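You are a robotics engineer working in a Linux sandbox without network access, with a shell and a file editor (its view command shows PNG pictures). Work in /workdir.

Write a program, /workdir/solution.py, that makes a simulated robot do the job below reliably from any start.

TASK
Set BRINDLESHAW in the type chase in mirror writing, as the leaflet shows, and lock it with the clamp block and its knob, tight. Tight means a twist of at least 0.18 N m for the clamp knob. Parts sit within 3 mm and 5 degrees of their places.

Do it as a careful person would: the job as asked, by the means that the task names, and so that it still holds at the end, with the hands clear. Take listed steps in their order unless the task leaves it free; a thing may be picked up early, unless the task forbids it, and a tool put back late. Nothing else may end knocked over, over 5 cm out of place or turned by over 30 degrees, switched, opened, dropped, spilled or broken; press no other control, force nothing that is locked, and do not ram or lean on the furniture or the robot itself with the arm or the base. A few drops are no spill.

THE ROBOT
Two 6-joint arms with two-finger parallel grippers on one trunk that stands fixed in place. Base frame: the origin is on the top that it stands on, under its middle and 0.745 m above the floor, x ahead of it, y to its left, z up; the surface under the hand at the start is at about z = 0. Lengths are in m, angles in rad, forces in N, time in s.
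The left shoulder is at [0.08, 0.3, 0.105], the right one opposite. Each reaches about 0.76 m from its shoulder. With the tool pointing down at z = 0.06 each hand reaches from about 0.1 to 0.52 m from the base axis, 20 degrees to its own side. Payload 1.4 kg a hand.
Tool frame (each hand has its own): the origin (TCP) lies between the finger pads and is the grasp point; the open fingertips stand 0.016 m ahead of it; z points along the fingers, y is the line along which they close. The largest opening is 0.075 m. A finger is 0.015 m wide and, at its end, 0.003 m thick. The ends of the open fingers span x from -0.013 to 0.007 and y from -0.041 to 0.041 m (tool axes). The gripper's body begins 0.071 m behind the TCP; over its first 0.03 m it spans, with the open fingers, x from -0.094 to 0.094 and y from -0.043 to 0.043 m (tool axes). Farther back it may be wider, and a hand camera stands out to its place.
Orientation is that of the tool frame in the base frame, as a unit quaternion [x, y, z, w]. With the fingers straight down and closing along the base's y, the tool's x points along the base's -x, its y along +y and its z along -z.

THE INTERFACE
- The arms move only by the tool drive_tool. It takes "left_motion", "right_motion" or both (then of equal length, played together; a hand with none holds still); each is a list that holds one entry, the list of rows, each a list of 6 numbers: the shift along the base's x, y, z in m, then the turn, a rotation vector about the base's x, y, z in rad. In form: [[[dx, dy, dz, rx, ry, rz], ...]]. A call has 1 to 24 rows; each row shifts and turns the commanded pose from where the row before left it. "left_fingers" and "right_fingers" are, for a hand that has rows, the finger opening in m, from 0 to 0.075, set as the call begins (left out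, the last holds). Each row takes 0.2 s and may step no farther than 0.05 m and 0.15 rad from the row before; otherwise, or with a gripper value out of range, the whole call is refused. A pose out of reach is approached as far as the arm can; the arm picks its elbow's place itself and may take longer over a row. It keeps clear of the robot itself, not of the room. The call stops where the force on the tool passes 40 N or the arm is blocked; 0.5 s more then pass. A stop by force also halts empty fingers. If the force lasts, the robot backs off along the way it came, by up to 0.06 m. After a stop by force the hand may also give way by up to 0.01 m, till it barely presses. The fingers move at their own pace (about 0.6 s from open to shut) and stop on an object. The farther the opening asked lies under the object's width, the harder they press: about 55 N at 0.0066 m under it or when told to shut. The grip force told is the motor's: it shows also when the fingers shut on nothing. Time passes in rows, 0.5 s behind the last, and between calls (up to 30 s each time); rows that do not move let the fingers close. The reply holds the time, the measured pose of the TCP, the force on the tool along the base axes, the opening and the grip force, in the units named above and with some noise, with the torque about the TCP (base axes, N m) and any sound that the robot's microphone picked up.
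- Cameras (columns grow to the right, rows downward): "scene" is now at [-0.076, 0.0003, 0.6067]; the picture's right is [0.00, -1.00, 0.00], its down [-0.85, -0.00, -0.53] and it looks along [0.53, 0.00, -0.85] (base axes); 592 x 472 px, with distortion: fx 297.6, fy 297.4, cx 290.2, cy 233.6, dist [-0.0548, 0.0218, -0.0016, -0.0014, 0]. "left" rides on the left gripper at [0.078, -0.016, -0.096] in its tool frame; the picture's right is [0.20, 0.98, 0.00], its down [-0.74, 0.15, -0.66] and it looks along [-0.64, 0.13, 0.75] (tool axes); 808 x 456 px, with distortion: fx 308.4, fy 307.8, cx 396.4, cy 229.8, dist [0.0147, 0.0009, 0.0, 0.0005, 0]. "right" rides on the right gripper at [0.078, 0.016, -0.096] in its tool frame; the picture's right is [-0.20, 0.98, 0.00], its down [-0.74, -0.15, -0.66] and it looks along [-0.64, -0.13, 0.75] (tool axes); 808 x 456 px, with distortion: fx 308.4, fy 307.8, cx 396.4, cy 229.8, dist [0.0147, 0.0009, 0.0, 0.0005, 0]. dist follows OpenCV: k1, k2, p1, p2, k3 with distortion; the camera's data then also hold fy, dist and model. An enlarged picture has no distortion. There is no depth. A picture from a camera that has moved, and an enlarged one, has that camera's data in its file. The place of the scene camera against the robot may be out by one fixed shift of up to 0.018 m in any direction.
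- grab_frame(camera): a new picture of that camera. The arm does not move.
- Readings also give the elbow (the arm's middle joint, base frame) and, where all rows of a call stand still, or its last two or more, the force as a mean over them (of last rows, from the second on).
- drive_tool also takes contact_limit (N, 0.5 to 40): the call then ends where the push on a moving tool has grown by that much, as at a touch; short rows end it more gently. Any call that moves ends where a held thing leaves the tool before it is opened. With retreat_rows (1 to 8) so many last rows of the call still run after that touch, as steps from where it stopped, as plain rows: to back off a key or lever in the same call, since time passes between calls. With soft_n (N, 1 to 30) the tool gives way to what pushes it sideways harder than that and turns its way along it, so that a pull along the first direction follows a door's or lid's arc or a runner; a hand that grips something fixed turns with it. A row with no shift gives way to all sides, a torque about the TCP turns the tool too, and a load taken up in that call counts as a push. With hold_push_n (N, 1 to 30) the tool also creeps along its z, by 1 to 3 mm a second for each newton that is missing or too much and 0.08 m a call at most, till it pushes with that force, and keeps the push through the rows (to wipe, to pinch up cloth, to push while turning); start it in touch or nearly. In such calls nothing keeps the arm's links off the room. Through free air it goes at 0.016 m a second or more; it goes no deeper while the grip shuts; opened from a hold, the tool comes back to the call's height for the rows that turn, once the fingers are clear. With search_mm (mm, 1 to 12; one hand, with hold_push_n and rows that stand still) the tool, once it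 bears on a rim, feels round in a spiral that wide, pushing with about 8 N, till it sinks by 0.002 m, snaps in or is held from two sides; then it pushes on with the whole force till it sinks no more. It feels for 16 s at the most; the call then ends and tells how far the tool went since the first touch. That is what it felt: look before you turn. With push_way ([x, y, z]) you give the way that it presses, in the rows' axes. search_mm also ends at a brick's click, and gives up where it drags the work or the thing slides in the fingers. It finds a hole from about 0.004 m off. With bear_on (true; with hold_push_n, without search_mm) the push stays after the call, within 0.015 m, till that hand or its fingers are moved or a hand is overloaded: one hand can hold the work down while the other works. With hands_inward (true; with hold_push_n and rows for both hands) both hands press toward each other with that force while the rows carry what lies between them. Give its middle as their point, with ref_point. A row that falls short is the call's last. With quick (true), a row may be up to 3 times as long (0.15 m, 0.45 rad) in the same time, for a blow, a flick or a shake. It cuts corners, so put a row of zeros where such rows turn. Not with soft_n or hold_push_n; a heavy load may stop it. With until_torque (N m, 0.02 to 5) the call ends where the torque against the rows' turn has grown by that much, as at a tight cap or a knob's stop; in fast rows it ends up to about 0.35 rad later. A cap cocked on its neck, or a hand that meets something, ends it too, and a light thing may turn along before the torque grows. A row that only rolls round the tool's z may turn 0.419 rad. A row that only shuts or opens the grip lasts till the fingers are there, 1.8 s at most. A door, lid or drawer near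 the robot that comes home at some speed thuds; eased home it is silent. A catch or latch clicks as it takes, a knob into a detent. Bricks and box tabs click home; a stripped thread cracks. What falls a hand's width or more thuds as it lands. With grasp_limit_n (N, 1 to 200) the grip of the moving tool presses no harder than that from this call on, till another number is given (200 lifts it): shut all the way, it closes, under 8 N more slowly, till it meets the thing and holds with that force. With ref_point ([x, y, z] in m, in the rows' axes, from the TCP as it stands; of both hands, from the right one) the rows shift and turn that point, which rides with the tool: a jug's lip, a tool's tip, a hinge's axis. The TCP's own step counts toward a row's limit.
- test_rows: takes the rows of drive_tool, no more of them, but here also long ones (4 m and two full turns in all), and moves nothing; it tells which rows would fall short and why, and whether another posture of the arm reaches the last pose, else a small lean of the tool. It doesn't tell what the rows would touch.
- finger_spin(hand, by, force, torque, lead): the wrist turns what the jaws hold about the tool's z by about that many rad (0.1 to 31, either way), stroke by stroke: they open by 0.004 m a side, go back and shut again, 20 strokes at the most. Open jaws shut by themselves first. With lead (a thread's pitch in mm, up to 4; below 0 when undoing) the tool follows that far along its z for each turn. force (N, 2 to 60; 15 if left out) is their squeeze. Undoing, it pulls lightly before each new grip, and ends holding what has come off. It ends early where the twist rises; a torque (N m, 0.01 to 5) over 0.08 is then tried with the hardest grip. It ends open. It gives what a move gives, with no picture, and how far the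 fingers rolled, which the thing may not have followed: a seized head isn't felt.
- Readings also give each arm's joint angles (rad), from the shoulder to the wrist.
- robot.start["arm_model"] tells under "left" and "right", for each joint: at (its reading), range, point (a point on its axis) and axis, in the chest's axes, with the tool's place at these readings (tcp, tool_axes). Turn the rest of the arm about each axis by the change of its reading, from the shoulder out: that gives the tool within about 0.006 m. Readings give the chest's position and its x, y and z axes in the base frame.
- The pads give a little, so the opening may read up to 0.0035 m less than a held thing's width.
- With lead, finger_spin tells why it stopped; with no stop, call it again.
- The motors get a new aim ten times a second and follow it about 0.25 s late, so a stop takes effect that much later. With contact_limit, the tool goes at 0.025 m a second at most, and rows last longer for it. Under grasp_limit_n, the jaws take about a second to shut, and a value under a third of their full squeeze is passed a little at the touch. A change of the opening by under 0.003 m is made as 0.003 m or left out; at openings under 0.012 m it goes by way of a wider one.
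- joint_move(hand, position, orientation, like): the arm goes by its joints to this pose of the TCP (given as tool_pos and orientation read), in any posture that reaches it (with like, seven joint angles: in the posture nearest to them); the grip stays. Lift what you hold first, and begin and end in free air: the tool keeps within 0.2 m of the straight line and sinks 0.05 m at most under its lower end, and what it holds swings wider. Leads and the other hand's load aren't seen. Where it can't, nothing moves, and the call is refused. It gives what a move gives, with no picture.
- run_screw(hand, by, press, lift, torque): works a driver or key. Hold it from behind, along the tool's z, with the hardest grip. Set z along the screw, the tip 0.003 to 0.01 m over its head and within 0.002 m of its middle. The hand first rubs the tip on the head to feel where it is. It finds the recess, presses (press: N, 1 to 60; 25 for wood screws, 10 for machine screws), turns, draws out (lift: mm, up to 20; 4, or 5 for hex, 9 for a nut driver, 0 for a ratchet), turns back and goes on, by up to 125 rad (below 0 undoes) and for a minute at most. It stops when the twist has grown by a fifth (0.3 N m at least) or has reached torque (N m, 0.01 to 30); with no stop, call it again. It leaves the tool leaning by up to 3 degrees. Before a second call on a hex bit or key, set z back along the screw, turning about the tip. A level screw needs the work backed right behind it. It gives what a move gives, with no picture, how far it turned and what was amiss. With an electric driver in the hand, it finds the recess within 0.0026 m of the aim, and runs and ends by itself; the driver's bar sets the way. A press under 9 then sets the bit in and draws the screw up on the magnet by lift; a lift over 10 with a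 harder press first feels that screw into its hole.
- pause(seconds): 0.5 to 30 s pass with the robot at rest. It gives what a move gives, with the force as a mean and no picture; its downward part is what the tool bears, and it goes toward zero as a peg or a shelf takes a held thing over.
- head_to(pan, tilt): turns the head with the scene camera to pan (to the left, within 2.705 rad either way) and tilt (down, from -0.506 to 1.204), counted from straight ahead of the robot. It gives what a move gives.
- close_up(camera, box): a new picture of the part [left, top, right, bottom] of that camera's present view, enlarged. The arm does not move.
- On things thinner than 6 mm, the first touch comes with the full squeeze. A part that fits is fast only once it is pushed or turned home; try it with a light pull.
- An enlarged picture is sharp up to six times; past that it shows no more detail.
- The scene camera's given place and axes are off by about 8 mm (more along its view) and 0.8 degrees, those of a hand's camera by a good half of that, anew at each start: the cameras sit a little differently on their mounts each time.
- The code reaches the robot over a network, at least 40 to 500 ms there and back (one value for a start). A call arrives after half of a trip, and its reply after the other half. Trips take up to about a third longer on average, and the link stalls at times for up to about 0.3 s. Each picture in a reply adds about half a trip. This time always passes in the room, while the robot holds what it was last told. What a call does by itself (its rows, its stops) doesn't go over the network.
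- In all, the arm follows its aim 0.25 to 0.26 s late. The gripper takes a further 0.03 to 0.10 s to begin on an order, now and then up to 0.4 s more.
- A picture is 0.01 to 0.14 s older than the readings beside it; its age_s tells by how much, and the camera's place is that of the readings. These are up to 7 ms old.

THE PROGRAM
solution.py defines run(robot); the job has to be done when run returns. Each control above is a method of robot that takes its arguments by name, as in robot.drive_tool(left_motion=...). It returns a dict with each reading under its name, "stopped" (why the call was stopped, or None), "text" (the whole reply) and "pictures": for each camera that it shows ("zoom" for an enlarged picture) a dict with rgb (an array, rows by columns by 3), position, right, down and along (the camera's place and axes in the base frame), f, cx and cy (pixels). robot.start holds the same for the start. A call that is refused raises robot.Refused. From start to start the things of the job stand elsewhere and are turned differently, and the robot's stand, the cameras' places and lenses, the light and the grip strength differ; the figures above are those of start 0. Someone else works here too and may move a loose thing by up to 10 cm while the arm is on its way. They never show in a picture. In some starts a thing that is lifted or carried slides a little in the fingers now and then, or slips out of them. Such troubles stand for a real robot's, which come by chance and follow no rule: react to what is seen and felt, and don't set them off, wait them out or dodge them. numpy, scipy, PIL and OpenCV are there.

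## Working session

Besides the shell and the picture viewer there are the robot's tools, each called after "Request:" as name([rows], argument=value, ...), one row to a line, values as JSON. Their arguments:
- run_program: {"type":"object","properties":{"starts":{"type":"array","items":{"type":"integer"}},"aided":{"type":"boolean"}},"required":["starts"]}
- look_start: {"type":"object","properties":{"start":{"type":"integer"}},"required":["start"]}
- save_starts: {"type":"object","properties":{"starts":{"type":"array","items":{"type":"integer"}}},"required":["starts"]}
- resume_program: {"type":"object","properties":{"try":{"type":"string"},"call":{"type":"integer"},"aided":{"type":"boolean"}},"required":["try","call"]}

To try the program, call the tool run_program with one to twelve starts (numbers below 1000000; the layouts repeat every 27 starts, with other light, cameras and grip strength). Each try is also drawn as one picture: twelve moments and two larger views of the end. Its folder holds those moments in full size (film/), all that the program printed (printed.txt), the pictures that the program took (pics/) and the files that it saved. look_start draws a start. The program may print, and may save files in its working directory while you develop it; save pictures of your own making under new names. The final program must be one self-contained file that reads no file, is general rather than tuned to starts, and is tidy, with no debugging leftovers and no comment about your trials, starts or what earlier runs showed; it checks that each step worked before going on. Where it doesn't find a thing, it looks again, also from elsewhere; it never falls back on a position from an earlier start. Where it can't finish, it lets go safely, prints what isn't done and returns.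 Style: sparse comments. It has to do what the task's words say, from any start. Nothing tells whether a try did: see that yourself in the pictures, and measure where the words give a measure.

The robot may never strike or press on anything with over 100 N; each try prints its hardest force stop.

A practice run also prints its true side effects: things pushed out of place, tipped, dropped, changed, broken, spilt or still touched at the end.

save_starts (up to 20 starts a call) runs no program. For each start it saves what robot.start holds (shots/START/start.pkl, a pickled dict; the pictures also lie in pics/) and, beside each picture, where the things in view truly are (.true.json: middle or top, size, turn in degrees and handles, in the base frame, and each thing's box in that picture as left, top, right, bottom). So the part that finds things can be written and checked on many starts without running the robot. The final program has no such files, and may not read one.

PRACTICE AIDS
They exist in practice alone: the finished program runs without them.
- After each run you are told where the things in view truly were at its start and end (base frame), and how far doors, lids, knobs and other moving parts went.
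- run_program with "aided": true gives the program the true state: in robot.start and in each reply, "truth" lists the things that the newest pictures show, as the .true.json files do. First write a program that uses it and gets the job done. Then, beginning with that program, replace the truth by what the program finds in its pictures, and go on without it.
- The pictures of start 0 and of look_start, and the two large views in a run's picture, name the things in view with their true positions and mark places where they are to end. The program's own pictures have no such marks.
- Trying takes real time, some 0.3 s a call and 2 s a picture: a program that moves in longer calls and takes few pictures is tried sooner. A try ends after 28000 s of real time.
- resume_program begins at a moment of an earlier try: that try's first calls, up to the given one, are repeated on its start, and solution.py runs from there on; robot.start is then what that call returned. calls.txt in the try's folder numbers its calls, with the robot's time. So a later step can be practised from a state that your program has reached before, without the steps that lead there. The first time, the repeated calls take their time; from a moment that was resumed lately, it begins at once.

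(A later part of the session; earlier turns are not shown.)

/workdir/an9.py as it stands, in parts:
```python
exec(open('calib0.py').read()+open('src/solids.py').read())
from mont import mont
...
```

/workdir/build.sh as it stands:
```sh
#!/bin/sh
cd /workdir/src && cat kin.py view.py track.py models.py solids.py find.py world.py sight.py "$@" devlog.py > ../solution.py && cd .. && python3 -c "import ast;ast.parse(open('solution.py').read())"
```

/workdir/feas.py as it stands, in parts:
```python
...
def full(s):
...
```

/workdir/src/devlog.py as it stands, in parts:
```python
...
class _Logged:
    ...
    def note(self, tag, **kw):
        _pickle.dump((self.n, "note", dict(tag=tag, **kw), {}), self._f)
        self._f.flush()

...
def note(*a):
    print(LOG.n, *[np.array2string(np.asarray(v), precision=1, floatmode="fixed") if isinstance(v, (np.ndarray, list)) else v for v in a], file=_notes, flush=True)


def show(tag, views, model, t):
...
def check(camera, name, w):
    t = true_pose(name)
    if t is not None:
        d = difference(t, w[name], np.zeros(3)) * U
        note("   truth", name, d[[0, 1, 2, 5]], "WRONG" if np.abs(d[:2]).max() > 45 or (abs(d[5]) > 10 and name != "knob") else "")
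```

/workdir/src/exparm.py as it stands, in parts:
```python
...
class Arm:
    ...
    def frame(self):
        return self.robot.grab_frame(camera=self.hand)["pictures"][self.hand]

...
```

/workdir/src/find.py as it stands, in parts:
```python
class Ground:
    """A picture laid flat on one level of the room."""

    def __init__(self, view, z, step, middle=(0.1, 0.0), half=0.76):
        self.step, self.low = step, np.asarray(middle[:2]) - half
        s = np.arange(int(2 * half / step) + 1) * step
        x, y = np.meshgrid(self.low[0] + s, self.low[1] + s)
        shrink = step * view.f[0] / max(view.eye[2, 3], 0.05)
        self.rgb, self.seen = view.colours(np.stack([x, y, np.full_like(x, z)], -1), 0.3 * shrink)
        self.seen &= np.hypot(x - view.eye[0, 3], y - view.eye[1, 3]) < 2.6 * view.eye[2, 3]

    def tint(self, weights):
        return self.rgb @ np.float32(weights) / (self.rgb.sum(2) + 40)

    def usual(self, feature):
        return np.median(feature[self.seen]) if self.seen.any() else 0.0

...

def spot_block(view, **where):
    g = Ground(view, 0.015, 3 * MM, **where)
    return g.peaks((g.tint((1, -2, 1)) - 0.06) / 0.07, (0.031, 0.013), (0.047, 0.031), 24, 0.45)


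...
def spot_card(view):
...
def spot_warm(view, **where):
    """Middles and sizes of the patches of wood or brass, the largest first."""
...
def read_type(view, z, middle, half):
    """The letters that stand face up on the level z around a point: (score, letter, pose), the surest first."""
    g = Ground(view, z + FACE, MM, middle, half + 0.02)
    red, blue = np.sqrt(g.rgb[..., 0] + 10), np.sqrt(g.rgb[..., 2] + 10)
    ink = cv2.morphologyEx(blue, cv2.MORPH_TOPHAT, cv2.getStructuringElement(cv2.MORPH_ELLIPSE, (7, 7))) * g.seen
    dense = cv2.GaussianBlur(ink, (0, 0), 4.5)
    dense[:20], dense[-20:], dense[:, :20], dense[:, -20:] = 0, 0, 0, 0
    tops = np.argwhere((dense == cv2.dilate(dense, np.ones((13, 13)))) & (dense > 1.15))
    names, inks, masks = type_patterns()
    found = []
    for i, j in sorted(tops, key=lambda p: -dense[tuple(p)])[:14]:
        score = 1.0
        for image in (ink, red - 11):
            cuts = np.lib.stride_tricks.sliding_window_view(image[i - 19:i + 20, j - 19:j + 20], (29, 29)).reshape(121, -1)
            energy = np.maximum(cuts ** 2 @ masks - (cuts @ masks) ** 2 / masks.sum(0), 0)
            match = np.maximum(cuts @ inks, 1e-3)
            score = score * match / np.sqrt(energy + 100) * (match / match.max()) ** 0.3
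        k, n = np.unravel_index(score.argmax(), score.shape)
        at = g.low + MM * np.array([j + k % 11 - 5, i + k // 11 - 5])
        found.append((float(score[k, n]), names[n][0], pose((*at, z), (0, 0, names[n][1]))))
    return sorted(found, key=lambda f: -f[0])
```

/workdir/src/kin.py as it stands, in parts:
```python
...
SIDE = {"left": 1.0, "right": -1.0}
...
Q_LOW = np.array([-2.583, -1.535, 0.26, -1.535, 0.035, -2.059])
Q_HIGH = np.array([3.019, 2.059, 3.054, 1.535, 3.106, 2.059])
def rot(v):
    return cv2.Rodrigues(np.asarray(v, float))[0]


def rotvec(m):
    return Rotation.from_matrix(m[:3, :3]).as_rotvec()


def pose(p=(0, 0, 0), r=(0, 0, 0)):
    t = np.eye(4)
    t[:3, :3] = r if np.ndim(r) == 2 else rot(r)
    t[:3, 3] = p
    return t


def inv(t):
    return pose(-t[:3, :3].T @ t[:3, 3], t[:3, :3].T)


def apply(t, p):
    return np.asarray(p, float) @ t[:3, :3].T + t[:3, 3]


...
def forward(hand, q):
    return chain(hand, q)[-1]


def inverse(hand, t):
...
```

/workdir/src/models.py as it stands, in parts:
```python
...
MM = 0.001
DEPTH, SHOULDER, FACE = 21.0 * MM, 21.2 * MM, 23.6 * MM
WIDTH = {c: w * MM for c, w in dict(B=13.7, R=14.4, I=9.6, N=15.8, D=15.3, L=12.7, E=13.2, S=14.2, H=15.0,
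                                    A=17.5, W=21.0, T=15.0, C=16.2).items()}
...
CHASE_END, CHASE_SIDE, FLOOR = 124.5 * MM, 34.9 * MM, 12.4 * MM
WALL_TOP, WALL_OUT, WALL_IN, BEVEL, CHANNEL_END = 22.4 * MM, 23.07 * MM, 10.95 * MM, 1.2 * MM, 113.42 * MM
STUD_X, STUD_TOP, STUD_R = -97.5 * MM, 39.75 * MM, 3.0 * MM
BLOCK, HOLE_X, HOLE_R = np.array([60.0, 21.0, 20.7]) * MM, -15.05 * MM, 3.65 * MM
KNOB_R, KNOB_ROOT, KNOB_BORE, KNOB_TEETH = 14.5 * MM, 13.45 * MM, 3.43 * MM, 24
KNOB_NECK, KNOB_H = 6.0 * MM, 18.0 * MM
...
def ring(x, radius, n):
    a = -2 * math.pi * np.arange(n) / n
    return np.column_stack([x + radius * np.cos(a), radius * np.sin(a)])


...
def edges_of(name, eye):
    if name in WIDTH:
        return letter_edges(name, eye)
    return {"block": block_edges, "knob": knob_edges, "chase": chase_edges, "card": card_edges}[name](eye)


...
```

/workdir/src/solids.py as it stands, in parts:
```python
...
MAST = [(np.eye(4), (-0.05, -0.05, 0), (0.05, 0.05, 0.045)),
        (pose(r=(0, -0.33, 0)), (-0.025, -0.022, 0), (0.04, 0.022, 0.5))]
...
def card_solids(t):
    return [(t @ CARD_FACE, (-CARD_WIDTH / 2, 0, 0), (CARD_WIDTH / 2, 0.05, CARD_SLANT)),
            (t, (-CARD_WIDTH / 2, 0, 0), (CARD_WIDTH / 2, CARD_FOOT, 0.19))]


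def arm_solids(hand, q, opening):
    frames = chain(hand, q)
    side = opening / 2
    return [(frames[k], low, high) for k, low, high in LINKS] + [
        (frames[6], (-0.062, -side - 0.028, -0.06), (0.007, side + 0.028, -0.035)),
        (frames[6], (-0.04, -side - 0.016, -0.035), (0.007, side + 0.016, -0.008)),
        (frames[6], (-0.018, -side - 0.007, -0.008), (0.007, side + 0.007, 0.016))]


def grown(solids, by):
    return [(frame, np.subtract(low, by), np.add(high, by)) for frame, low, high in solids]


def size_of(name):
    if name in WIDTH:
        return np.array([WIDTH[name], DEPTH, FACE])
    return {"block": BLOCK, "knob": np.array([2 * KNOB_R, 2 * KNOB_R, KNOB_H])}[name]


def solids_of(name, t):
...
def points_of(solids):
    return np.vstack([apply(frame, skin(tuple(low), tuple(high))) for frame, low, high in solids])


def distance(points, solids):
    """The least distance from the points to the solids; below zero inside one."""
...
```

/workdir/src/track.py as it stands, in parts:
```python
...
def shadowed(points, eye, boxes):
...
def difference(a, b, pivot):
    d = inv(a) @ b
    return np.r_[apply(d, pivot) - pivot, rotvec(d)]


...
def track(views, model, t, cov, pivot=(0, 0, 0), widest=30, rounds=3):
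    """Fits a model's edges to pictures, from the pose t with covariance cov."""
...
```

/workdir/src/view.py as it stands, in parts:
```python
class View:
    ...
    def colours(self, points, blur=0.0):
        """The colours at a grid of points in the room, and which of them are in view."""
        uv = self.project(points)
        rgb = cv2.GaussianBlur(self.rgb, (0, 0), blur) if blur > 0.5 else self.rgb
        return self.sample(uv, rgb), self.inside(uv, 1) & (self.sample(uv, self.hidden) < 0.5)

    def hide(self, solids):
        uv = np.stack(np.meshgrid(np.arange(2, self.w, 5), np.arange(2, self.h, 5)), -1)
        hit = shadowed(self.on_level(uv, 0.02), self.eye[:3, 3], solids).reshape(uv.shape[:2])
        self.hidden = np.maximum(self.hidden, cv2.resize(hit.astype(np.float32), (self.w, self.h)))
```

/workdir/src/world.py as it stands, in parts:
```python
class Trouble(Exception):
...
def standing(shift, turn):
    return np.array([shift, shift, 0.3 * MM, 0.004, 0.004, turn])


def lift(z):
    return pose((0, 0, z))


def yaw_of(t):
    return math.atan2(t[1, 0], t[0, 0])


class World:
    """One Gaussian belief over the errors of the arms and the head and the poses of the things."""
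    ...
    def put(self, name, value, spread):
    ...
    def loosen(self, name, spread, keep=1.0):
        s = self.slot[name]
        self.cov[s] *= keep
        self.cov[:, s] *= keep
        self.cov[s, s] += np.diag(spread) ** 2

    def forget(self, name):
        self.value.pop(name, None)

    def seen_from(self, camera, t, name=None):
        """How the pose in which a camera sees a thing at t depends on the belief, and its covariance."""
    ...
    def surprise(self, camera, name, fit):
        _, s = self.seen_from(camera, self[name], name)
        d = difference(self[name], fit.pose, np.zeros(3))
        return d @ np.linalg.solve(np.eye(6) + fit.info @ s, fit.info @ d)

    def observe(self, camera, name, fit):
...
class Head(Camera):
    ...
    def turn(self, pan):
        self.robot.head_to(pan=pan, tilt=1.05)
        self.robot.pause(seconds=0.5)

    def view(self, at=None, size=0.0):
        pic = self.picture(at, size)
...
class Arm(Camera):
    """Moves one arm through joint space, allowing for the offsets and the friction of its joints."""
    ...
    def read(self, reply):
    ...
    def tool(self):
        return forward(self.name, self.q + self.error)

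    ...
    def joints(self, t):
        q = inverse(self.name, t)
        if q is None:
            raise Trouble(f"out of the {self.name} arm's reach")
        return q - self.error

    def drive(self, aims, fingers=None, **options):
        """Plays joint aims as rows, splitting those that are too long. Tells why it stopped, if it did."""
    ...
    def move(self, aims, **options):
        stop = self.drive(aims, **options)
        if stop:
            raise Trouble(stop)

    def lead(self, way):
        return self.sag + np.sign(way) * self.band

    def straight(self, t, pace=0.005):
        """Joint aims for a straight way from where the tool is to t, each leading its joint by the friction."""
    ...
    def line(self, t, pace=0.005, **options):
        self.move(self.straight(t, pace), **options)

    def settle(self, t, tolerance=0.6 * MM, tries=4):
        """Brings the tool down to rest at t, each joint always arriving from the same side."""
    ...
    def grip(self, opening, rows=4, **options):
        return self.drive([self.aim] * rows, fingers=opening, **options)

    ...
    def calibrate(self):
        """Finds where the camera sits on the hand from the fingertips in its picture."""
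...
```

View /workdir/v/a.png

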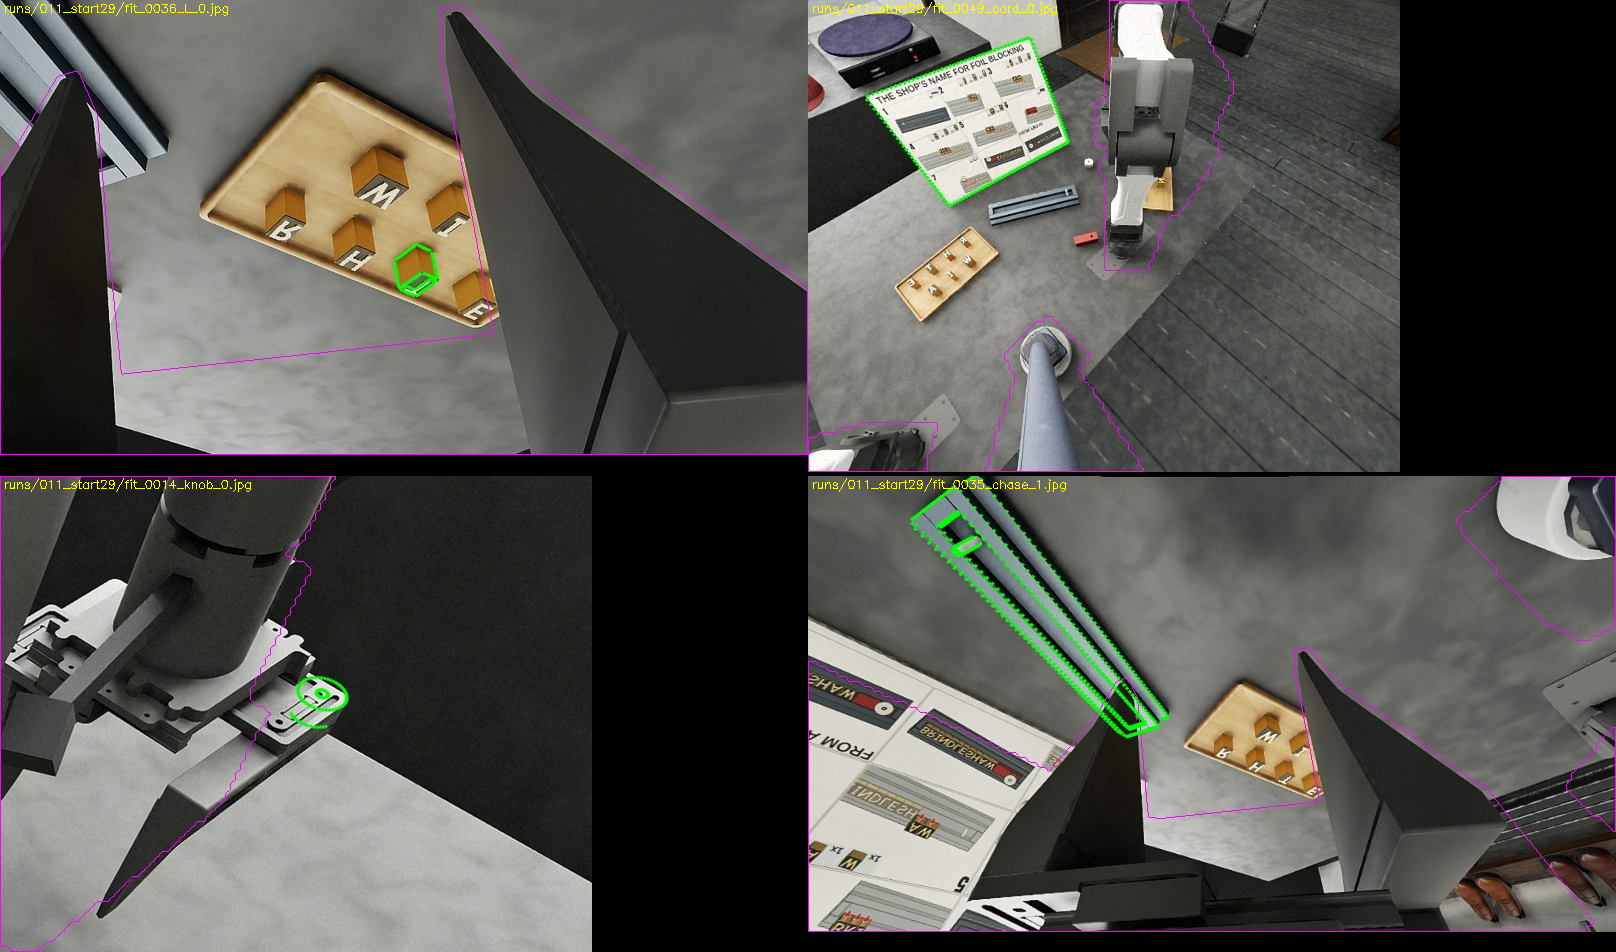

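```bash
cd /workdir && python3 - <<'E'
s=open('src/find.py').read()
s=s.replace('''    def __init__(self, view, z, step, middle=(0.1, 0.0), half=0.76):''','''    def __init__(self, view, z, step, middle=(0.1, 0.0), half=0.76, slant=2.6):''')
s=s.replace("< 2.6 * view.eye[2, 3]","< slant * view.eye[2, 3]")
s=s.replace("g = Ground(view, z + FACE, MM, middle, half + 0.02)","g = Ground(view, z + FACE, MM, middle, half + 0.02, 1.5)")
s=s.replace('''        at = g.low + MM * np.array([j + k % 11 - 5, i + k // 11 - 5])
        found.append((float(score[k, n]), names[n][0], pose((*at, z), (0, 0, names[n][1]))))
''','''        i, j = i + k // 11 - 5, j + k % 11 - 5
        if g.seen[i - 14:i + 15, j - 14:j + 15].ravel()[masks[:, n] > 0].mean() > 0.9:
            found.append((score[k, n], names[n][0], pose((*(g.low + MM * np.array([j, i])), z), (0, 0, names[n][1]))))
''')
s=s.replace(", **where):","):").replace(", **where)",")")
open('src/find.py','w').write(s)
s=open('src/solids.py').read()
s=s.replace("(frames[6], (-0.062, -side - 0.028, -0.06), (0.007, side + 0.028, -0.035)),","(frames[6], (-0.062, -side - 0.034, -0.08), (0.007, side + 0.034, -0.035)),")
open('src/solids.py','w').write(s)
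s=open('src/world.py').read()
s=s.replace('''        self.robot.pause(seconds=0.5)
''','''        self.robot.pause(seconds=0.5)
        self.world.loosen(("head", "mount"), [0.001] * 3 + [0.003] * 3)
''')
open('src/world.py','w').write(s)
E
cat > src/sight.py <<'E'


HALF_TURN = pose(r=(0, 0, math.pi))
TRAY_FLOOR = 4 * MM
SYMMETRIC = "IHSN"
SPOTTERS = {"chase": (spot_chase, 0.13), "block": (spot_block, 0.06), "knob": (spot_knob, 0.045)}
SPOT_ERROR = {"chase": (0.012, 0.005, 0.05), "card": (0.015, 0.015, 0.04), "block": (0.005, 0.004, 0.1),
              "knob": (0.004, 0.004, 0.08)}
# Places that are lighter on a part than on the same part turned by half a turn.
LIGHT_MARKS = {"block": np.column_stack([ring(-HOLE_X, 1.5 * MM, 6), np.full(6, BLOCK[2])]),
               "chase": np.vstack([np.linspace((STUD_X, 0, 0.026), (STUD_X, 0, 0.038), 12),
                                   np.linspace((-0.03, -0.029, FLOOR), (0.03, -0.029, FLOOR), 12)])}


def apart(a, b):
    return np.linalg.norm(a[:2, 3] - b[:2, 3])


class Sight:
    """Finds and follows the things in the pictures of all three cameras."""

    def __init__(self, robot):
        self.robot, self.world = robot, World()
        self.head = Head(robot, self.world)
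        self.arms = [Arm(robot, self.world, hand) for hand in SIDE]
        self.row, self.facing, self.clutter = {}, {}, []

    def look(self, camera, at=None, size=0.0, card=True):
        view = camera.view(at, size)
        solids = MAST + [s for arm in self.arms for s in arm.solids()[:5 if arm is camera else None]]
        view.hide(grown(solids, 0.012) + (card_solids(self.world["card"]) if card and "card" in self.world else []))
        return view

    def covers(self, camera, name):
        """The solids that may cover a thing."""
        w, solids = self.world, []
        if "chase" in w and name != "card":
            solids += [s for part, t in self.row.items() if part != name for s in solids_of(part, w["chase"] @ t)]
            solids += solids_of("chase", w["chase"])[1:] if name != "chase" else []
        if camera in self.arms and camera.holds not in (None, name):
            solids += solids_of(camera.holds, camera.tool @ camera.in_hand)
        return grown(solids, 0.5 * MM)

    def fit(self, views, name, t, cov, pivot=(0, 0, 0)):
        anchor = self.world["chase"] if name == "chase" and name in self.world else t
        covers = [(inv(anchor) @ frame, low, high) for frame, low, high in self.covers(views[0].camera, name)]

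        def model(eye):
            e = edges_of(name, eye)
            return e[~shadowed(e[:, :3] + (eye - e[:, :3]) * 0.004, eye, covers)]
        fit = track(views, model, t, cov, pivot, 60)
        show(name, views, model, fit.pose)
        return fit

    def take_in(self, view, name, fit):
        w, camera = self.world, view.camera
        if name == "card":
            fit = fit._replace(info=np.linalg.solve(np.eye(6) + 100 * fit.info @ w.NOISE, fit.info), pull=np.zeros(6))
        if name == "knob" and name in w:
            w.value[name] = w[name] @ pose(r=(0, 0, yaw_of(inv(w[name]) @ fit.pose)))
            w.loosen(name, [0, 0, 0, 0, 0, 0.1])
        if name not in w or w.surprise(camera, name, fit) > 40:
            note("NEW" if name not in w else f"MOVED {w.surprise(camera, name, fit):.0f}", name)
            level = TRAY_FLOOR * (self.wood_around(view, fit.pose, 0.022) > 0.5 and name in WIDTH)
            w.put(name, pose((*fit.pose[:2, 3], level), (0, 0, yaw_of(fit.pose))), standing(0.05, 0.3))
        w.observe(camera, name, fit)
        self.facing[name] = yaw_of(w[name])
        check(camera, name, w)

    def follow(self, name, views):
        """Refines a thing's pose, if the views show it about where it is believed to be."""
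        w, camera = self.world, views[0].camera
        fit = self.fit(views, name, w[name], 2 * w.seen_from(camera, w[name], name)[1])
        note("follow", name, round(fit.support, 2), fit.count, difference(w[name], fit.pose, np.zeros(3)) * U)
        if fit.support < 0.6 or fit.count < 30:
            return False
        self.take_in(views[0], name, fit)
        return True

    def verify(self, name, t, views):
        """The fit of a thing that was spotted at t, or None if its edges are not there."""
        camera = views[0].camera
        cov = self.world.seen_from(camera, t)[1]
        along, across, turn = SPOT_ERROR.get(name, (0.001, 0.001, 0.06))
        ray = apply(inv(t), camera.eye[:3, 3])
        ray = np.r_[ray / ray[2], 0, 0, 0]
        cov = np.diag([along ** 2, across ** 2, 1e-7, cov[3, 3], cov[4, 4], turn ** 2]) + cov[2, 2] * np.outer(ray, ray)
        if name == "chase" and self.row and math.cos(yaw_of(t) - self.facing[name]) < 0:
            t, cov = t @ HALF_TURN, cov * np.outer(*[(-1, -1, 1, -1, -1, 1)] * 2)
        fit = self.fit(views, name, t, cov)
        if name in LIGHT_MARKS and fit.support > 0.4 and not (name == "chase" and self.row):
            contrast = self.mark_contrast(views, name, fit.pose)
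            note("contrast", round(float(contrast), 2))
            if abs(contrast) < 0.2:
                return None
            if contrast < 0:
                fit = self.fit(views, name, fit.pose @ HALF_TURN, np.diag(np.diag(cov)) / 4)
        note("verify", camera.name, name, round(fit.support, 2), fit.count, difference(t, fit.pose, np.zeros(3)) * U)
        return fit if fit.support > 0.6 and fit.count >= 30 else None

    def confirm(self, name, t, views):
        fit = self.verify(name, t, views)
        if fit:
            self.take_in(views[0], name, fit)
        return bool(fit)

    @staticmethod
    def mark_contrast(views, name, t):
        """Above zero if a part lies the way round that t has it."""
        points = np.array([apply(t, LIGHT_MARKS[name]), apply(t @ HALF_TURN, LIGHT_MARKS[name])])
        for view in views:
            rgb, seen = view.colours(points)
            if seen.all(0).sum() >= 6:
                light = np.log(rgb[:, seen.all(0), 0] + 20)
                return (light[0] - light[1]).mean()
        return 0.0

    @staticmethod
    def wood_around(view, t, radius):
        rgb, seen = view.colours(apply(t, np.column_stack([ring(0, radius, 36), np.zeros(36)]))[None])
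        return ((rgb[..., 0] > 1.45 * rgb[..., 2]) & seen).sum() / max(seen.sum(), 1)

    def read_letters(self, view, middle, half, wanted):
        w, eye, fits = self.world, view.eye, {}
        found = [f for f in read_type(view, TRAY_FLOOR, middle, half) if f[0] > 0.42]
        turns = [np.exp(1j * yaw_of(t)) for score, letter, t in found if score > 0.6 and letter not in SYMMETRIC + "C"]
        for score, letter, t in found:
            if letter in fits or letter not in wanted or letter in self.row:
                continue
            if score < 0.7 and (letter in w and apart(w[letter], t) > 0.05
                                or any(apart(t, u) < 0.015 for other, u in w.things().items() if other != letter)):
                continue
            if letter in SYMMETRIC:
                if letter not in self.facing and not turns:
                    continue
                if math.cos(yaw_of(t) - self.facing.get(letter, np.angle(sum(turns)))) < 0:
                    t = t @ HALF_TURN
            fit = self.verify(letter, t, [view])
            if fit:
                fits[letter] = fit
        for letter, fit in fits.items():
            self.take_in(view, letter, fit._replace(pose=view.eye @ inv(eye) @ fit.pose))
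        return set(fits)

    def scan(self, camera, wanted):
        """Looks for things all over a camera's view and tells which of them it saw."""
        view, seen = self.look(camera, card="card" not in wanted), set()
        if "card" in wanted:
            if camera is self.head and any(self.confirm("card", t, [view]) for _, t in spot_card(view)):
                seen.add("card")
            if "card" in self.world:
                view.hide(card_solids(self.world["card"]))
        for name, (spot, size) in SPOTTERS.items():
            if name in wanted and any(self.confirm(name, t, [self.look(camera, t[:3, 3], size), view])
                                      for _, t in spot(view)[:2]):
                seen.add(name)
        if wanted & set(WIDTH):
            for middle, half in spot_warm(view)[:3]:
                seen |= self.read_letters(self.look(camera, middle, half + 0.015), middle, half, wanted - seen)
        return seen

    def sight_held(self, arm, view):
        """Refines where the held part sits in the hand; False if it is not seen there."""
        name, t = arm.holds, arm.tool @ arm.in_hand
        for scale in (1, 3):
            spread = np.array([0.8 * MM * scale, 0.5 * MM, 0.8 * MM * scale, 0.01, 0.03 * scale, 0.01])
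            if name == "knob":
                spread[[1, 3, 5]] = spread[0], spread[4], 0.1
            elif abs(arm.in_hand[1, 1]) < 0.5:
                spread = spread[[1, 0, 2, 4, 3, 5]]
            fit = self.fit([view], name, t, np.diag(spread) ** 2, (0, 0, 0.017))
            note("held", name, round(fit.support, 2), fit.count, difference(t, fit.pose, np.zeros(3)) * U)
            if fit.support > 0.55 and fit.count >= 20:
                arm.in_hand = inv(arm.tool) @ fit.pose
                return True
        return False
E
cat > src/plan.py <<'E'


GRIP_LOW = 11.9 * MM
CARRY = 0.054
FINGER_SIDE = np.vstack([np.linspace(a, b, 25) for a, b in (((7, 0, -8), (7, 0, 16)), ((7, 0, 16), (-5.3, 0, 16)),
                                                             ((-5.3, 0, 16), (-25, 0, -8)))]) * MM
# Turn about the part's z, lean about the closing line, and how little that way of holding is liked.
SETTING_GRIPS = ((0, 0, 0), (0, -0.18, 0.1), (0, 0.2, 0.3), (0, -0.35, 0.3), (math.pi, -0.35, 0.6), (math.pi, -0.2, 1.2))
MOVING_GRIPS = tuple((turn, lean, 0.3 + abs(lean)) for turn in np.arange(4) * math.pi / 2 for lean in (0, -0.35, 0.3))


def finger_reach(t, top):
    """The fingers' lowest point in a part's frame, and from where to where along x they reach below top."""
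    p = apply(t, FINGER_SIDE)
    low = p[p[:, 2] < max(top, p[:, 2].min() + MM)]
    return p[:, 2].min(), low[:, 0].min(), low[:, 0].max()


@lru_cache(None)
def grasp(name, turn, lean, setting):
    """The tool in a part's frame. For setting, the fingers keep clear of the part's neighbour in the row."""
    t = pose(r=rot((0, 0, turn * setting)) @ rot((math.pi, 0, 0)) @ rot((0, lean, 0)))
    low = KNOB_NECK if name == "knob" else GRIP_LOW if setting else 9 * MM
    t[2, 3] = low - finger_reach(t, 0)[0]
    _, back, front = finger_reach(t, min(size_of(name)[2], SHOULDER))
    if name != "knob" or lean:
        t[0, 3] = -(back + front) / 2
    if name != "knob" and setting:
        t[0, 3] = min(t[0, 3], size_of(name)[0] / 2 - front - 1.3 * MM)
    return t if setting else pose(r=(0, 0, turn)) @ t


def grips(name, setting):
    if name == "knob":
        table = [(turn, lean, abs(lean)) for turn in np.arange(12) * math.pi / 6 for lean in (0, -0.35, 0.3)[:1 if setting else 3]]
    else:
        table = SETTING_GRIPS if setting else [g for g in MOVING_GRIPS if name != "block" or abs(math.sin(g[0])) < 0.5]
    return [(grasp(name, turn, lean, setting), cost) for turn, lean, cost in table]


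def width_in(name, g):
    return 2 * KNOB_R if name == "knob" else np.abs(g[:2, 1]) @ size_of(name)[:2]


def carried(t):
    return lift(CARRY - t[2, 3]) @ t


def perch(hand, heading, radius=0.19, z=0.17):
    a = SIDE[hand] * heading
    return pose((0.06 + radius * math.cos(a), 0.3 * SIDE[hand] + radius * math.sin(a), z),
                rot((0, 0, a)) @ rot((0, math.pi, 0)))


class Planner(Sight):
    """Chooses grips, places and ways that the arms can take without touching anything."""
    MARGIN = 0.012

    def other(self, arm):
        return self.arms[arm is self.arms[0]]

    def fixtures(self):
        return MAST + (card_solids(self.world["card"]) if "card" in self.world else [])

    def clearance(self, arm, q, opening, solids):
        own = arm.solids(q, opening)
        return min(distance(points_of(own[1:]), solids), distance(points_of(own[6:]), own[:3]) + 0.004)

    def rest(self, arm):
        """Joints at which an arm is out of the other's way."""
        choices = [arm.joints(perch(arm.name, heading)) for heading in (0.9, 1.3, 0.5, 0.1)]
        return next((q for q in choices if self.clearance(arm, q, 0.04, self.fixtures()) > 0.03), choices[-1])

    def strain(self, arm, t):
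        """How near a tool pose takes an arm to its limits: 0 with room to spare, None beyond them."""
        q = inverse(arm.name, t)
        if q is None:
            return None
        room = min((q - arm.error - Q_LOW).min(), (Q_HIGH - q + arm.error).min(), (q[2] - 0.42) / 2)
        return None if room < 0.06 else max(0.25 - room, 0) * 4

    def effort(self, arm, t, g, solids, opening):
        """The cost of holding a part at t by the grip g and of lifting it from there, or None if it cannot be done."""
        tools = [t @ g, carried(t) @ g]
        strains = [self.strain(arm, tool) for tool in tools]
        if None in strains:
            return None
        room = min(self.clearance(arm, arm.joints(tool), opening, solids) for tool in tools)
        return None if room < self.MARGIN - 0.004 else max(strains) + 40 * max(0.03 - room, 0)

    def surroundings(self, arm):
        other = self.other(arm)
        return self.fixtures() + other.solids(self.rest(other), 0.04)

    def crowding(self, arm, name, g):
        """A cost for open fingers that would come down on or near other things."""
        w = self.world
        fingers = points_of(arm.solids(arm.joints(w[name] @ g), width_in(name, g) + 0.016)[-2:])
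        near = [s for other, t in w.things().items() if other != name for s in solids_of(other, t)]
        return 1000 * max(0.003 - distance(fingers, near), 0)

    def ways_to_hold(self, name, t, setting):
        """(cost, arm, grip) for all that can take a part at t, the cheapest first."""
        found = []
        for arm in self.arms:
            solids = self.surroundings(arm)
            for g, cost in grips(name, setting):
                effort = self.effort(arm, t, g, solids, width_in(name, g) + 0.016)
                if effort is not None:
                    found.append((cost + effort, arm, g))
        return sorted(found, key=lambda way: way[0])

    def spots(self, name, near):
        """Free places on the top, the nearest to a point first."""
        things = self.world.things()
        known = [t[:2, 3] for t in things.values()] + [(0.06, 0.3), (0.06, -0.3)] + [xy for xy, _ in self.clutter]
        hull = cv2.convexHull(np.float32(known))
        solids = [s for other, t in things.items() if other != name for s in solids_of(other, t)]
        solids += MAST + [(pose((0.06, y, 0)), (-0.06, -0.11, 0), (0.06, 0.11, 0.1)) for y in (-0.3, 0.3)]
        grid = np.stack(np.meshgrid(np.arange(-0.1, 0.5, 0.02), np.arange(-0.6, 0.61, 0.02)), -1).reshape(-1, 2)
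        room = 0.03 + size_of(name)[0] / 2
        for xy in grid[np.argsort(np.linalg.norm(grid - near, axis=1))]:
            if (cv2.pointPolygonTest(hull, tuple(map(float, xy)), True) > 0.01
                    and distance(np.array([(*xy, 0.01)]), solids) > room
                    and all(np.linalg.norm(xy - at) > radius + room - 0.012 for at, radius in self.clutter)):
                yield xy

    def relay(self, name, arm, g, onward, near):
        """(cost, pose) of a place where an arm can put a part down for one of the onward ways to take it up."""
        solids = {a: self.surroundings(a) for a in self.arms}
        opening, best = width_in(name, g) + 0.016, None
        for count, xy in enumerate(self.spots(name, near)):
            for yaw in np.arange(12) * math.pi / 6:
                t = pose((*xy, 0), (0, 0, yaw))
                if self.strain(arm, t @ g) is None:
                    continue
                for cost, taker, h in onward:
                    if self.strain(taker, t @ h) is None or best and cost > best[0]:
                        continue
                    efforts = self.effort(arm, t, g, solids[arm], opening), self.effort(taker, t, h, solids[taker], opening)
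                    if None not in efforts:
                        total = cost + sum(efforts) + np.linalg.norm(xy - near)
                        best = min(best or (total, t), (total, t), key=lambda b: b[0])
            if best and (best[0] < onward[0][0] + 0.35 or count > 30):
                break
        return best

    def path(self, arm, a, b):
        """Joint steps from a to b on which the tool does not sag."""
        ends = [forward(arm.name, q + arm.error) for q in (a, b)]
        steps = []
        for s in np.linspace(0, 1, int(np.abs(b - a).max() / 0.07) + 2)[1:]:
            q = a + s * (b - a)
            t = forward(arm.name, q + arm.error)
            level = inverse(arm.name, lift(max(ends[0][2, 3] + s * (ends[1] - ends[0])[2, 3] - t[2, 3], 0)) @ t)
            if level is not None and np.abs(level - arm.error - q).max() < 0.5:
                q = np.clip(level - arm.error, np.minimum(Q_LOW + 0.02, q), np.maximum(Q_HIGH - 0.02, q))
            steps.append(q)
        return steps

    def route(self, arm, goal):
        solids = self.fixtures() + self.other(arm).solids()
        opening = max(arm.opening, 0.045)
        need = min(0.025, *(self.clearance(arm, q, opening, solids) - 0.002 for q in (arm.q, goal)))

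        def drawn_in(q, roll, radius, z):
            return np.r_[q[0], arm.joints(perch(arm.name, 0, radius, z))[1:5], roll]
        ways = [[]]
        for size in ((0.3, 0.09), (0.24, 0.09), (0.18, 0.1), (0.19, 0.17), (0.27, 0.22)):
            a, b = drawn_in(arm.q, arm.q[5], *size), drawn_in(goal, goal[5], *size)
            ways += [[a], [b], [a, b], [a, drawn_in(goal, a[5], *size), b], [a, drawn_in(a, b[5], *size), b],
                     [a, drawn_in(a, 0, *size), drawn_in(b, 0, *size), b]]
        for vias in ways:
            stops = [arm.q, *vias, goal]
            steps = [q for a, b in zip(stops, stops[1:]) for q in self.path(arm, a, b)]
            if all(self.clearance(arm, q, opening, solids) > need for q in steps[::-1]):
                note("route", arm.name, len(vias), len(steps), round(need, 3))
                return steps
        raise Trouble(f"no free way for the {arm.name} arm")
E
cat > src/job.py <<'E'


WORD = "BRINDLESHAW"
SLIDE = 8 * MM


def place_of(name):
    """Where a part belongs, in the frame of the chase."""
    if name == "block":
        return pose((STUD_X - HOLE_X, 0, FLOOR))
    if name == "knob":
        return pose((STUD_X, 0, FLOOR + BLOCK[2]))
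    k = WORD.index(name)
    play = (0.7 + 0.1 * k) * MM
    return pose((CHANNEL_END - play - sum(WIDTH[c] for c in WORD[:k]) - WIDTH[name] / 2, 0, FLOOR))


class Job(Planner):
    def go(self, arm, q, fingers=None):
        steps = self.route(arm, q)
        arm.move(steps[:-1] + [q + arm.lead(q - arm.q)] * 2, fingers=fingers)

    def travel(self, arm, t, fingers=None):
        self.park(self.other(arm))
        self.go(arm, arm.joints(t), fingers)

    def park(self, arm):
        q = self.rest(arm)
        if np.abs(q - arm.q).max() > 0.1:
            self.go(arm, q)

    def viewpoints(self):
        """Moves the head and the arms from one place to look from to the next."""
        for pan in (0, 0.8, -0.8):
            self.head.turn(pan)
            yield self.head
        for headings in ((0.9, 0.1, -0.7), (1.7, -1.4)):
            for arm in self.arms:
                self.park(arm)
            for pan in (-0.8, 0, 0.8, 1.7, -1.7):
                self.head.turn(pan)
                yield self.head
            for arm in self.arms:
                for heading in headings:
                    try:
                        self.park(self.other(arm))
                        q = arm.joints(perch(arm.name, heading))
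                        if self.clearance(arm, q, arm.opening, self.fixtures()) > 0.02:
                            self.go(arm, q)
                            yield arm
                    except Trouble:
                        continue
                    self.head.turn(SIDE[arm.name] * 0.8)
                    yield self.head

    def search(self, *names):
        known = self.world.things
        if set(names) <= set(known()):
            return
        for camera in self.viewpoints():
            self.scan(camera, {*WIDTH, *SPOTTERS, "card"} - set(known()) - set(self.row) - {a.holds for a in self.arms})
            if set(names) <= set(known()):
                return
        raise Trouble("not found: " + ", ".join(set(names) - set(known())))

    def survey(self):
        w, everything = self.world, {*WIDTH, *SPOTTERS, "card"}
        for arm in self.arms:
            arm.calibrate()
        for pan in (0, 0.8, -0.8, -1.7, -2.6, 1.7, 2.6):
            if abs(pan) < 1 or "card" not in w:
                self.head.turn(pan)
                self.scan(self.head, everything - set(w.things()) | {"card"})
        for arm in self.arms:
            self.park(arm)
        for arm in self.arms:
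            for heading in (0.9, 0.1, -0.7):
                q = arm.joints(perch(arm.name, heading))
                if self.clearance(arm, q, arm.opening, self.fixtures()) > 0.03:
                    self.go(arm, q)
                    if not arm.calibrated:
                        arm.calibrate()
                    self.scan(arm, everything - {"card"})
            self.park(arm)
        for pan in (-0.8, 0, 0.8):
            self.head.turn(pan)
            self.scan(self.head, everything - set(w.things()) | {"card", "chase"})
            self.map_clutter(self.look(self.head))

    def map_clutter(self, view):
        g = Ground(view, 0.008, 0.015)
        warm = g.tint((1, 0, -1))
        for i, j in np.argwhere(g.seen & (warm > g.usual(warm) + 0.09)):
            xy = g.low + g.step * np.array([j, i])
            if min(apart(pose((*xy, 0)), t) for t in self.world.things().values()) < 0.12:
                self.clutter.append((xy, 0.012))

    def spot_again(self, arm, name):
        """Looks at a thing from close by; if it is not there, searches for it."""
        w = self.world
        at = apply(w[name], (0, 0, 0.015))
        if name == "chase":
            views = [self.look(arm, apply(arm.tool, (0, 0, 0.03)), 0.05), self.look(arm)]
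            seen = self.follow(name, views)
        elif name in WIDTH:
            seen = name in self.read_letters(self.look(arm, at, 0.045), at, 0.04, set(WIDTH))
        else:
            seen = self.follow(name, [self.look(arm, at, 0.045)])
        if not seen and name not in self.scan(arm, {name}):
            w.forget(name)
            raise Trouble(f"{name} is not where it was")

    def goal(self, name):
        return self.world["chase"] @ place_of(name)

    def choose(self, name):
        """The arm and the grip with which to take a part up."""
        here, goal = self.world[name], self.goal(name)
        if name == "knob":
            ways = [(cost + effort, arm, g) for cost, arm, g in self.ways_to_hold(name, here, True)
                    for effort in [self.spinning(arm)[0]] if effort is not None]
        else:
            onward = self.ways_to_hold(name, goal, True)
            ways = [(cost + effort, arm, g) for cost, arm, g in onward
                    for effort in [self.effort(arm, here, g, self.surroundings(arm), 0.04)] if effort is not None]
        ways = sorted(((cost + self.crowding(arm, name, g), arm, g) for cost, arm, g in ways), key=lambda way: way[0])
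        if ways and ways[0][0] < 2.5:
            note("direct", name, ways[0][1].name, round(ways[0][0], 2), rotvec(ways[0][2]))
            return ways[0][1:]
        firsts = sorted(((cost + self.crowding(arm, name, g), arm, g)
                         for cost, arm, g in self.ways_to_hold(name, here, False)), key=lambda way: way[0])
        for cost, arm, g in firsts[:6]:
            relay = self.relay_for(name, arm, g)
            if relay and not (ways and ways[0][0] < cost + relay[0] + 1):
                note("relay", name, arm.name, round(cost, 2), rotvec(g), round(relay[0], 2), relay[1][:2, 3] * 1e3)
                return arm, g
        if ways or firsts:
            return (ways or firsts)[0][1:]
        raise Trouble(f"no arm can take {name}")

    def spinning(self, arm):
        """The cost and the pose of the knob from which an arm can turn it on the stud."""
        solids, g = self.surroundings(arm), grasp("knob", 0, 0, True)
        poses = [self.goal("knob") @ pose(r=(0, 0, k * math.pi / 12)) for k in range(24)]
        efforts = [self.effort(arm, t, g, solids, 0.04) for t in poses]
        spans = [[efforts[(k + j) % 24] for j in range(-3, 4)] for k in range(24)]
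        return min(((max(span) + 0.1 * abs(arm.joints(t @ g)[5]), t) for span, t in zip(spans, poses) if None not in span),
                   key=lambda way: way[0], default=(None, None))

    def relay_for(self, name, arm, g):
        goal = self.goal(name)
        if name == "knob":
            onward = [(cost, taker, h) for taker in self.arms for cost in [self.spinning(taker)[0]] if cost is not None
                      for h, _ in grips(name, True)[::3]]
        else:
            onward = self.ways_to_hold(name, goal, True)[:4]
        return self.relay(name, arm, g, onward, goal[:2, 3]) if onward else None

    def pick(self, name):
        w = self.world
        self.search(name, "chase")
        arm, g = self.choose(name)
        width, planned = width_in(name, g), w[name]
        self.travel(arm, carried(planned) @ g, fingers=width + 0.024)
        self.spot_again(arm, name)
        if name == "knob":
            g = pose(r=(0, 0, yaw_of(planned) - yaw_of(w[name]))) @ g
        if apart(planned, w[name]) > 0.03 or self.effort(arm, w[name], g, self.surroundings(arm), 0.04) is None:
            raise Trouble(f"{name} lies elsewhere")
        above = size_of(name)[2] + 0.005 - finger_reach(g, 0)[0]
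        for _ in range(3):
            arm.settle(lift(above) @ w[name] @ g, tries=2)
            wanted = w[name] @ g
            if not self.follow(name, [self.look(arm, apply(w[name], (0, 0, 0.015)), 0.03)]):
                raise Trouble(f"{name} is not under the hand")
            if name == "knob":
                g = pose(r=(0, 0, yaw_of(wanted) - yaw_of(w[name] @ g))) @ g
            if np.linalg.norm(difference(lift(above) @ w[name] @ g, arm.tool, np.zeros(3))[:2]) < 0.9 * MM:
                break
        arm.line(w[name] @ g)
        note("at grasp", difference(w[name] @ g, arm.tool, np.zeros(3)) * U)
        arm.grip(max(width - 0.008, 0), 5)
        note("gripped", arm.opening, arm.squeeze)
        if abs(arm.opening - width) > 0.004 or arm.squeeze < 15:
            raise Trouble(f"{name} is not between the fingers")
        arm.holds, arm.in_hand = name, inv(arm.tool) @ w[name]
        arm.in_hand[1, 3] -= apply(arm.in_hand, (0, 0, 0.015))[1]
        arm.line(lift(CARRY - w[name][2, 3]) @ arm.tool, 0.012)
        w.forget(name)
        self.check_held(arm)
        return arm

    def check_held(self, arm, view=None):
        view = view or self.look(arm, apply(arm.tool @ arm.in_hand, (0, 0, 0.012)), 0.03 + 0.02 * (arm.holds == "block"))
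        if not self.sight_held(arm, view):
            raise Trouble(f"{arm.holds} is not seen in the hand")

    def release(self, arm):
        name, t = arm.holds, arm.tool @ arm.in_hand
        arm.grip(arm.opening + 0.01)
        arm.holds = None
        arm.line(lift(CARRY - t[2, 3] + 0.004) @ arm.tool, 0.01)
        return name, t

    def set_down(self, arm):
        """Puts the held part on a free place, from where it can be taken another way."""
        w, name = self.world, arm.holds
        for _ in range(4):
            relay = self.relay_for(name, arm, inv(arm.in_hand))
            if not relay:
                raise Trouble(f"no place to put {name} down")
            t = relay[1]
            self.travel(arm, carried(t) @ inv(arm.in_hand))
            view = self.look(arm, t[:3, 3], 0.06)
            if max(self.wood_around(view, t, radius) for radius in (0.012, 0.025, 0.035)) < 0.15:
                break
            self.clutter.append((t[:2, 3], 0.012))
        self.check_held(arm)
        arm.line(lift(0.01) @ t @ inv(arm.in_hand), 0.01)
        arm.line(lift(-0.002) @ t @ inv(arm.in_hand), 0.004)
        _, t = self.release(arm)
        w.put(name, pose((*t[:2, 3], 0), (0, 0, yaw_of(t))), standing(0.003, 0.04))
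        self.facing[name] = yaw_of(t)
        self.spot_again(arm, name)

    def held_in_chase(self, arm, whole=True):
        """Looks at the chase and at the held part, and tells how the part lies in the chase."""
        views = [self.look(arm, apply(arm.tool, (0, 0, 0.02)), 0.045)]
        self.check_held(arm, views[0])
        if not self.follow("chase", views + [self.look(arm) for _ in range(whole)]):
            raise Trouble("the chase is not under the hand")
        t = inv(self.world["chase"]) @ arm.tool @ arm.in_hand
        note("IN CHASE", difference(place_of(arm.holds), t, np.zeros(3)) * U, arm.force)
        return t

    def tool_for(self, arm, t):
        return self.world["chase"] @ t @ inv(arm.in_hand)

    def hover(self, arm, t, tolerance):
        """Holds the part still at t in the chase's frame, within the tolerances along x and y."""
        for _ in range(4):
            arm.settle(self.tool_for(arm, t), min(tolerance), 3)
            miss = difference(t, self.held_in_chase(arm), np.zeros(3))
            if (np.abs(miss[:2]) < tolerance).all() and abs(miss[5]) < 0.02:
                break

    def approach(self, arm, t):
        self.travel(arm, self.tool_for(arm, carried(t)))
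        self.spot_again(arm, "chase")
        self.check_held(arm)

    def set_letter(self, arm):
        name = arm.holds
        place = place_of(name)
        back = pose((-SLIDE, 0, 0)) @ place
        self.approach(arm, back)
        for _ in range(4):
            self.hover(arm, lift(0.015) @ back, (2 * MM, 0.7 * MM))
            arm.line(self.tool_for(arm, lift(MM) @ back))
            if self.held_in_chase(arm, False)[2, 3] < FLOOR + 0.004:
                break
            arm.line(lift(0.012) @ arm.tool)
        else:
            raise Trouble(f"{name} does not go into the chase")
        ahead = 0.0
        for attempt in range(4):
            if attempt:
                arm.line(self.tool_for(arm, lift(MM) @ back), 0.004)
            arm.line(self.tool_for(arm, pose((ahead, 0, 0.5 * MM)) @ place), 0.003)
            short = place[0, 3] - self.held_in_chase(arm)[0, 3]
            if abs(short) < 0.6 * MM:
                break
            ahead += 0.8 * short
        self.leave_in_chase(arm)

    def leave_in_chase(self, arm):
        w = self.world
        name, t = self.release(arm)
        x = (inv(w["chase"]) @ t)[0, 3]
        self.row[name] = pose((x, 0, FLOOR))
        views = [self.look(arm, apply(t, (0, 0, 0.02)), 0.04), self.look(arm)]
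        self.follow("chase", views)
        fit = self.fit(views[:1], name, w["chase"] @ self.row[name], np.diag([MM, MM / 2, MM / 2, 0.01, 0.01, 0.02]) ** 2)
        miss = difference(w["chase"] @ place_of(name), fit.pose, np.zeros(3))
        note("SET", name, round(fit.support, 2), fit.count, miss * U)
        self.row[name] = pose((place_of(name)[0, 3] + miss[0], 0, FLOOR))

    def set_block(self, arm):
        place = place_of("block")
        self.approach(arm, place)
        for _ in range(5):
            self.hover(arm, lift(STUD_TOP - FLOOR + 0.003) @ place, (0.5 * MM, 0.5 * MM))
            arm.line(self.tool_for(arm, lift(STUD_TOP - FLOOR - 0.008) @ place), 0.003)
            if self.held_in_chase(arm, False)[2, 3] < STUD_TOP - 0.004:
                break
            arm.line(lift(0.008) @ arm.tool)
        else:
            raise Trouble("the block does not go over the stud")
        arm.line(self.tool_for(arm, lift(-MM) @ place), 0.004)
        self.held_in_chase(arm, False)
        self.leave_in_chase(arm)

    def set_knob(self, arm):
        g = grasp("knob", 0, 0, True)
        t = inv(self.world["chase"]) @ self.spinning(arm)[1]
        turn = pose(r=(0, 0, yaw_of(g @ arm.in_hand)))
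        self.approach(arm, t @ turn)
        turn = pose(r=(0, 0, yaw_of(g @ arm.in_hand)))
        self.hover(arm, lift(STUD_TOP - t[2, 3] + 0.003) @ t @ turn, (0.5 * MM, 0.5 * MM))
        arm.line(self.tool_for(arm, lift(STUD_TOP - t[2, 3] - 0.004) @ t @ turn), 0.003)
        self.held_in_chase(arm, False)
        self.tighten(arm)

    def tighten(self, arm):
        for _ in range(3):
            r = self.robot.finger_spin(hand=arm.name, by=20, lead=1.0, torque=0.3)
            note(r["text"][:400])
            arm.read(r)
            arm.aim = arm.q.copy()
            self.look(arm, apply(arm.tool, (0, 0, 0.02)), 0.045)
            note("tool in chase", (inv(self.world["chase"]) @ arm.tool)[:3, 3] * 1e3)
        self.row["knob"] = place_of("knob")
        arm.holds = None
        arm.line(lift(0.04) @ arm.tool, 0.01)

    def can_set(self, arm):
        name, g = arm.holds, inv(arm.in_hand)
        if name == "knob":
            return abs(g[2, 2]) > 0.99 and self.spinning(arm)[0] is not None
        low, _, front = finger_reach(g, SHOULDER)
        note("grip low, front", round(low * 1e3, 1), round((size_of(name)[0] / 2 - front) * 1e3, 1))
        return (abs(g[1, 1]) > 0.9 and 9.5 * MM < low < 17 * MM and front < size_of(name)[0] / 2 + 0.3 * MM
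                and self.effort(arm, self.goal(name), g, self.surroundings(arm), 0.03) is not None)

    def recover(self):
        for arm in self.arms:
            if arm.holds and arm.squeeze < 10:
                self.world.forget(arm.holds)
                arm.holds = None
            if not arm.holds and arm.tool[2, 3] < 0.06:
                arm.grip(max(arm.opening + 0.01, 0.035))
            if arm.tool[2, 3] < 0.075:
                arm.drive(arm.straight(lift(0.082 - arm.tool[2, 3]) @ arm.tool, 0.01))

    def bring(self, name):
        for _ in range(8):
            try:
                arm = next((arm for arm in self.arms if arm.holds), None) or self.pick(name)
                self.search("chase")
                if not self.can_set(arm):
                    self.set_down(arm)
                    continue
                {"block": self.set_block, "knob": self.set_knob}.get(name, self.set_letter)(arm)
                return True
            except Trouble as trouble:
                note("TROUBLE", str(trouble))
                print(f"{name}: {trouble}")
                self.recover()
        return False


def run(robot):
    job = Job(robot)
    job.survey()
    for name in PARTS:
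        if not job.bring(name):
            print("Not done:", name)
            break
    for arm in job.arms:
        job.park(arm)
E
echo '
PARTS = ["B", "R", "I", "block", "knob"]' > src/parts.py; ./build.sh plan.py job.py parts.py
```

```text
(no output)
```

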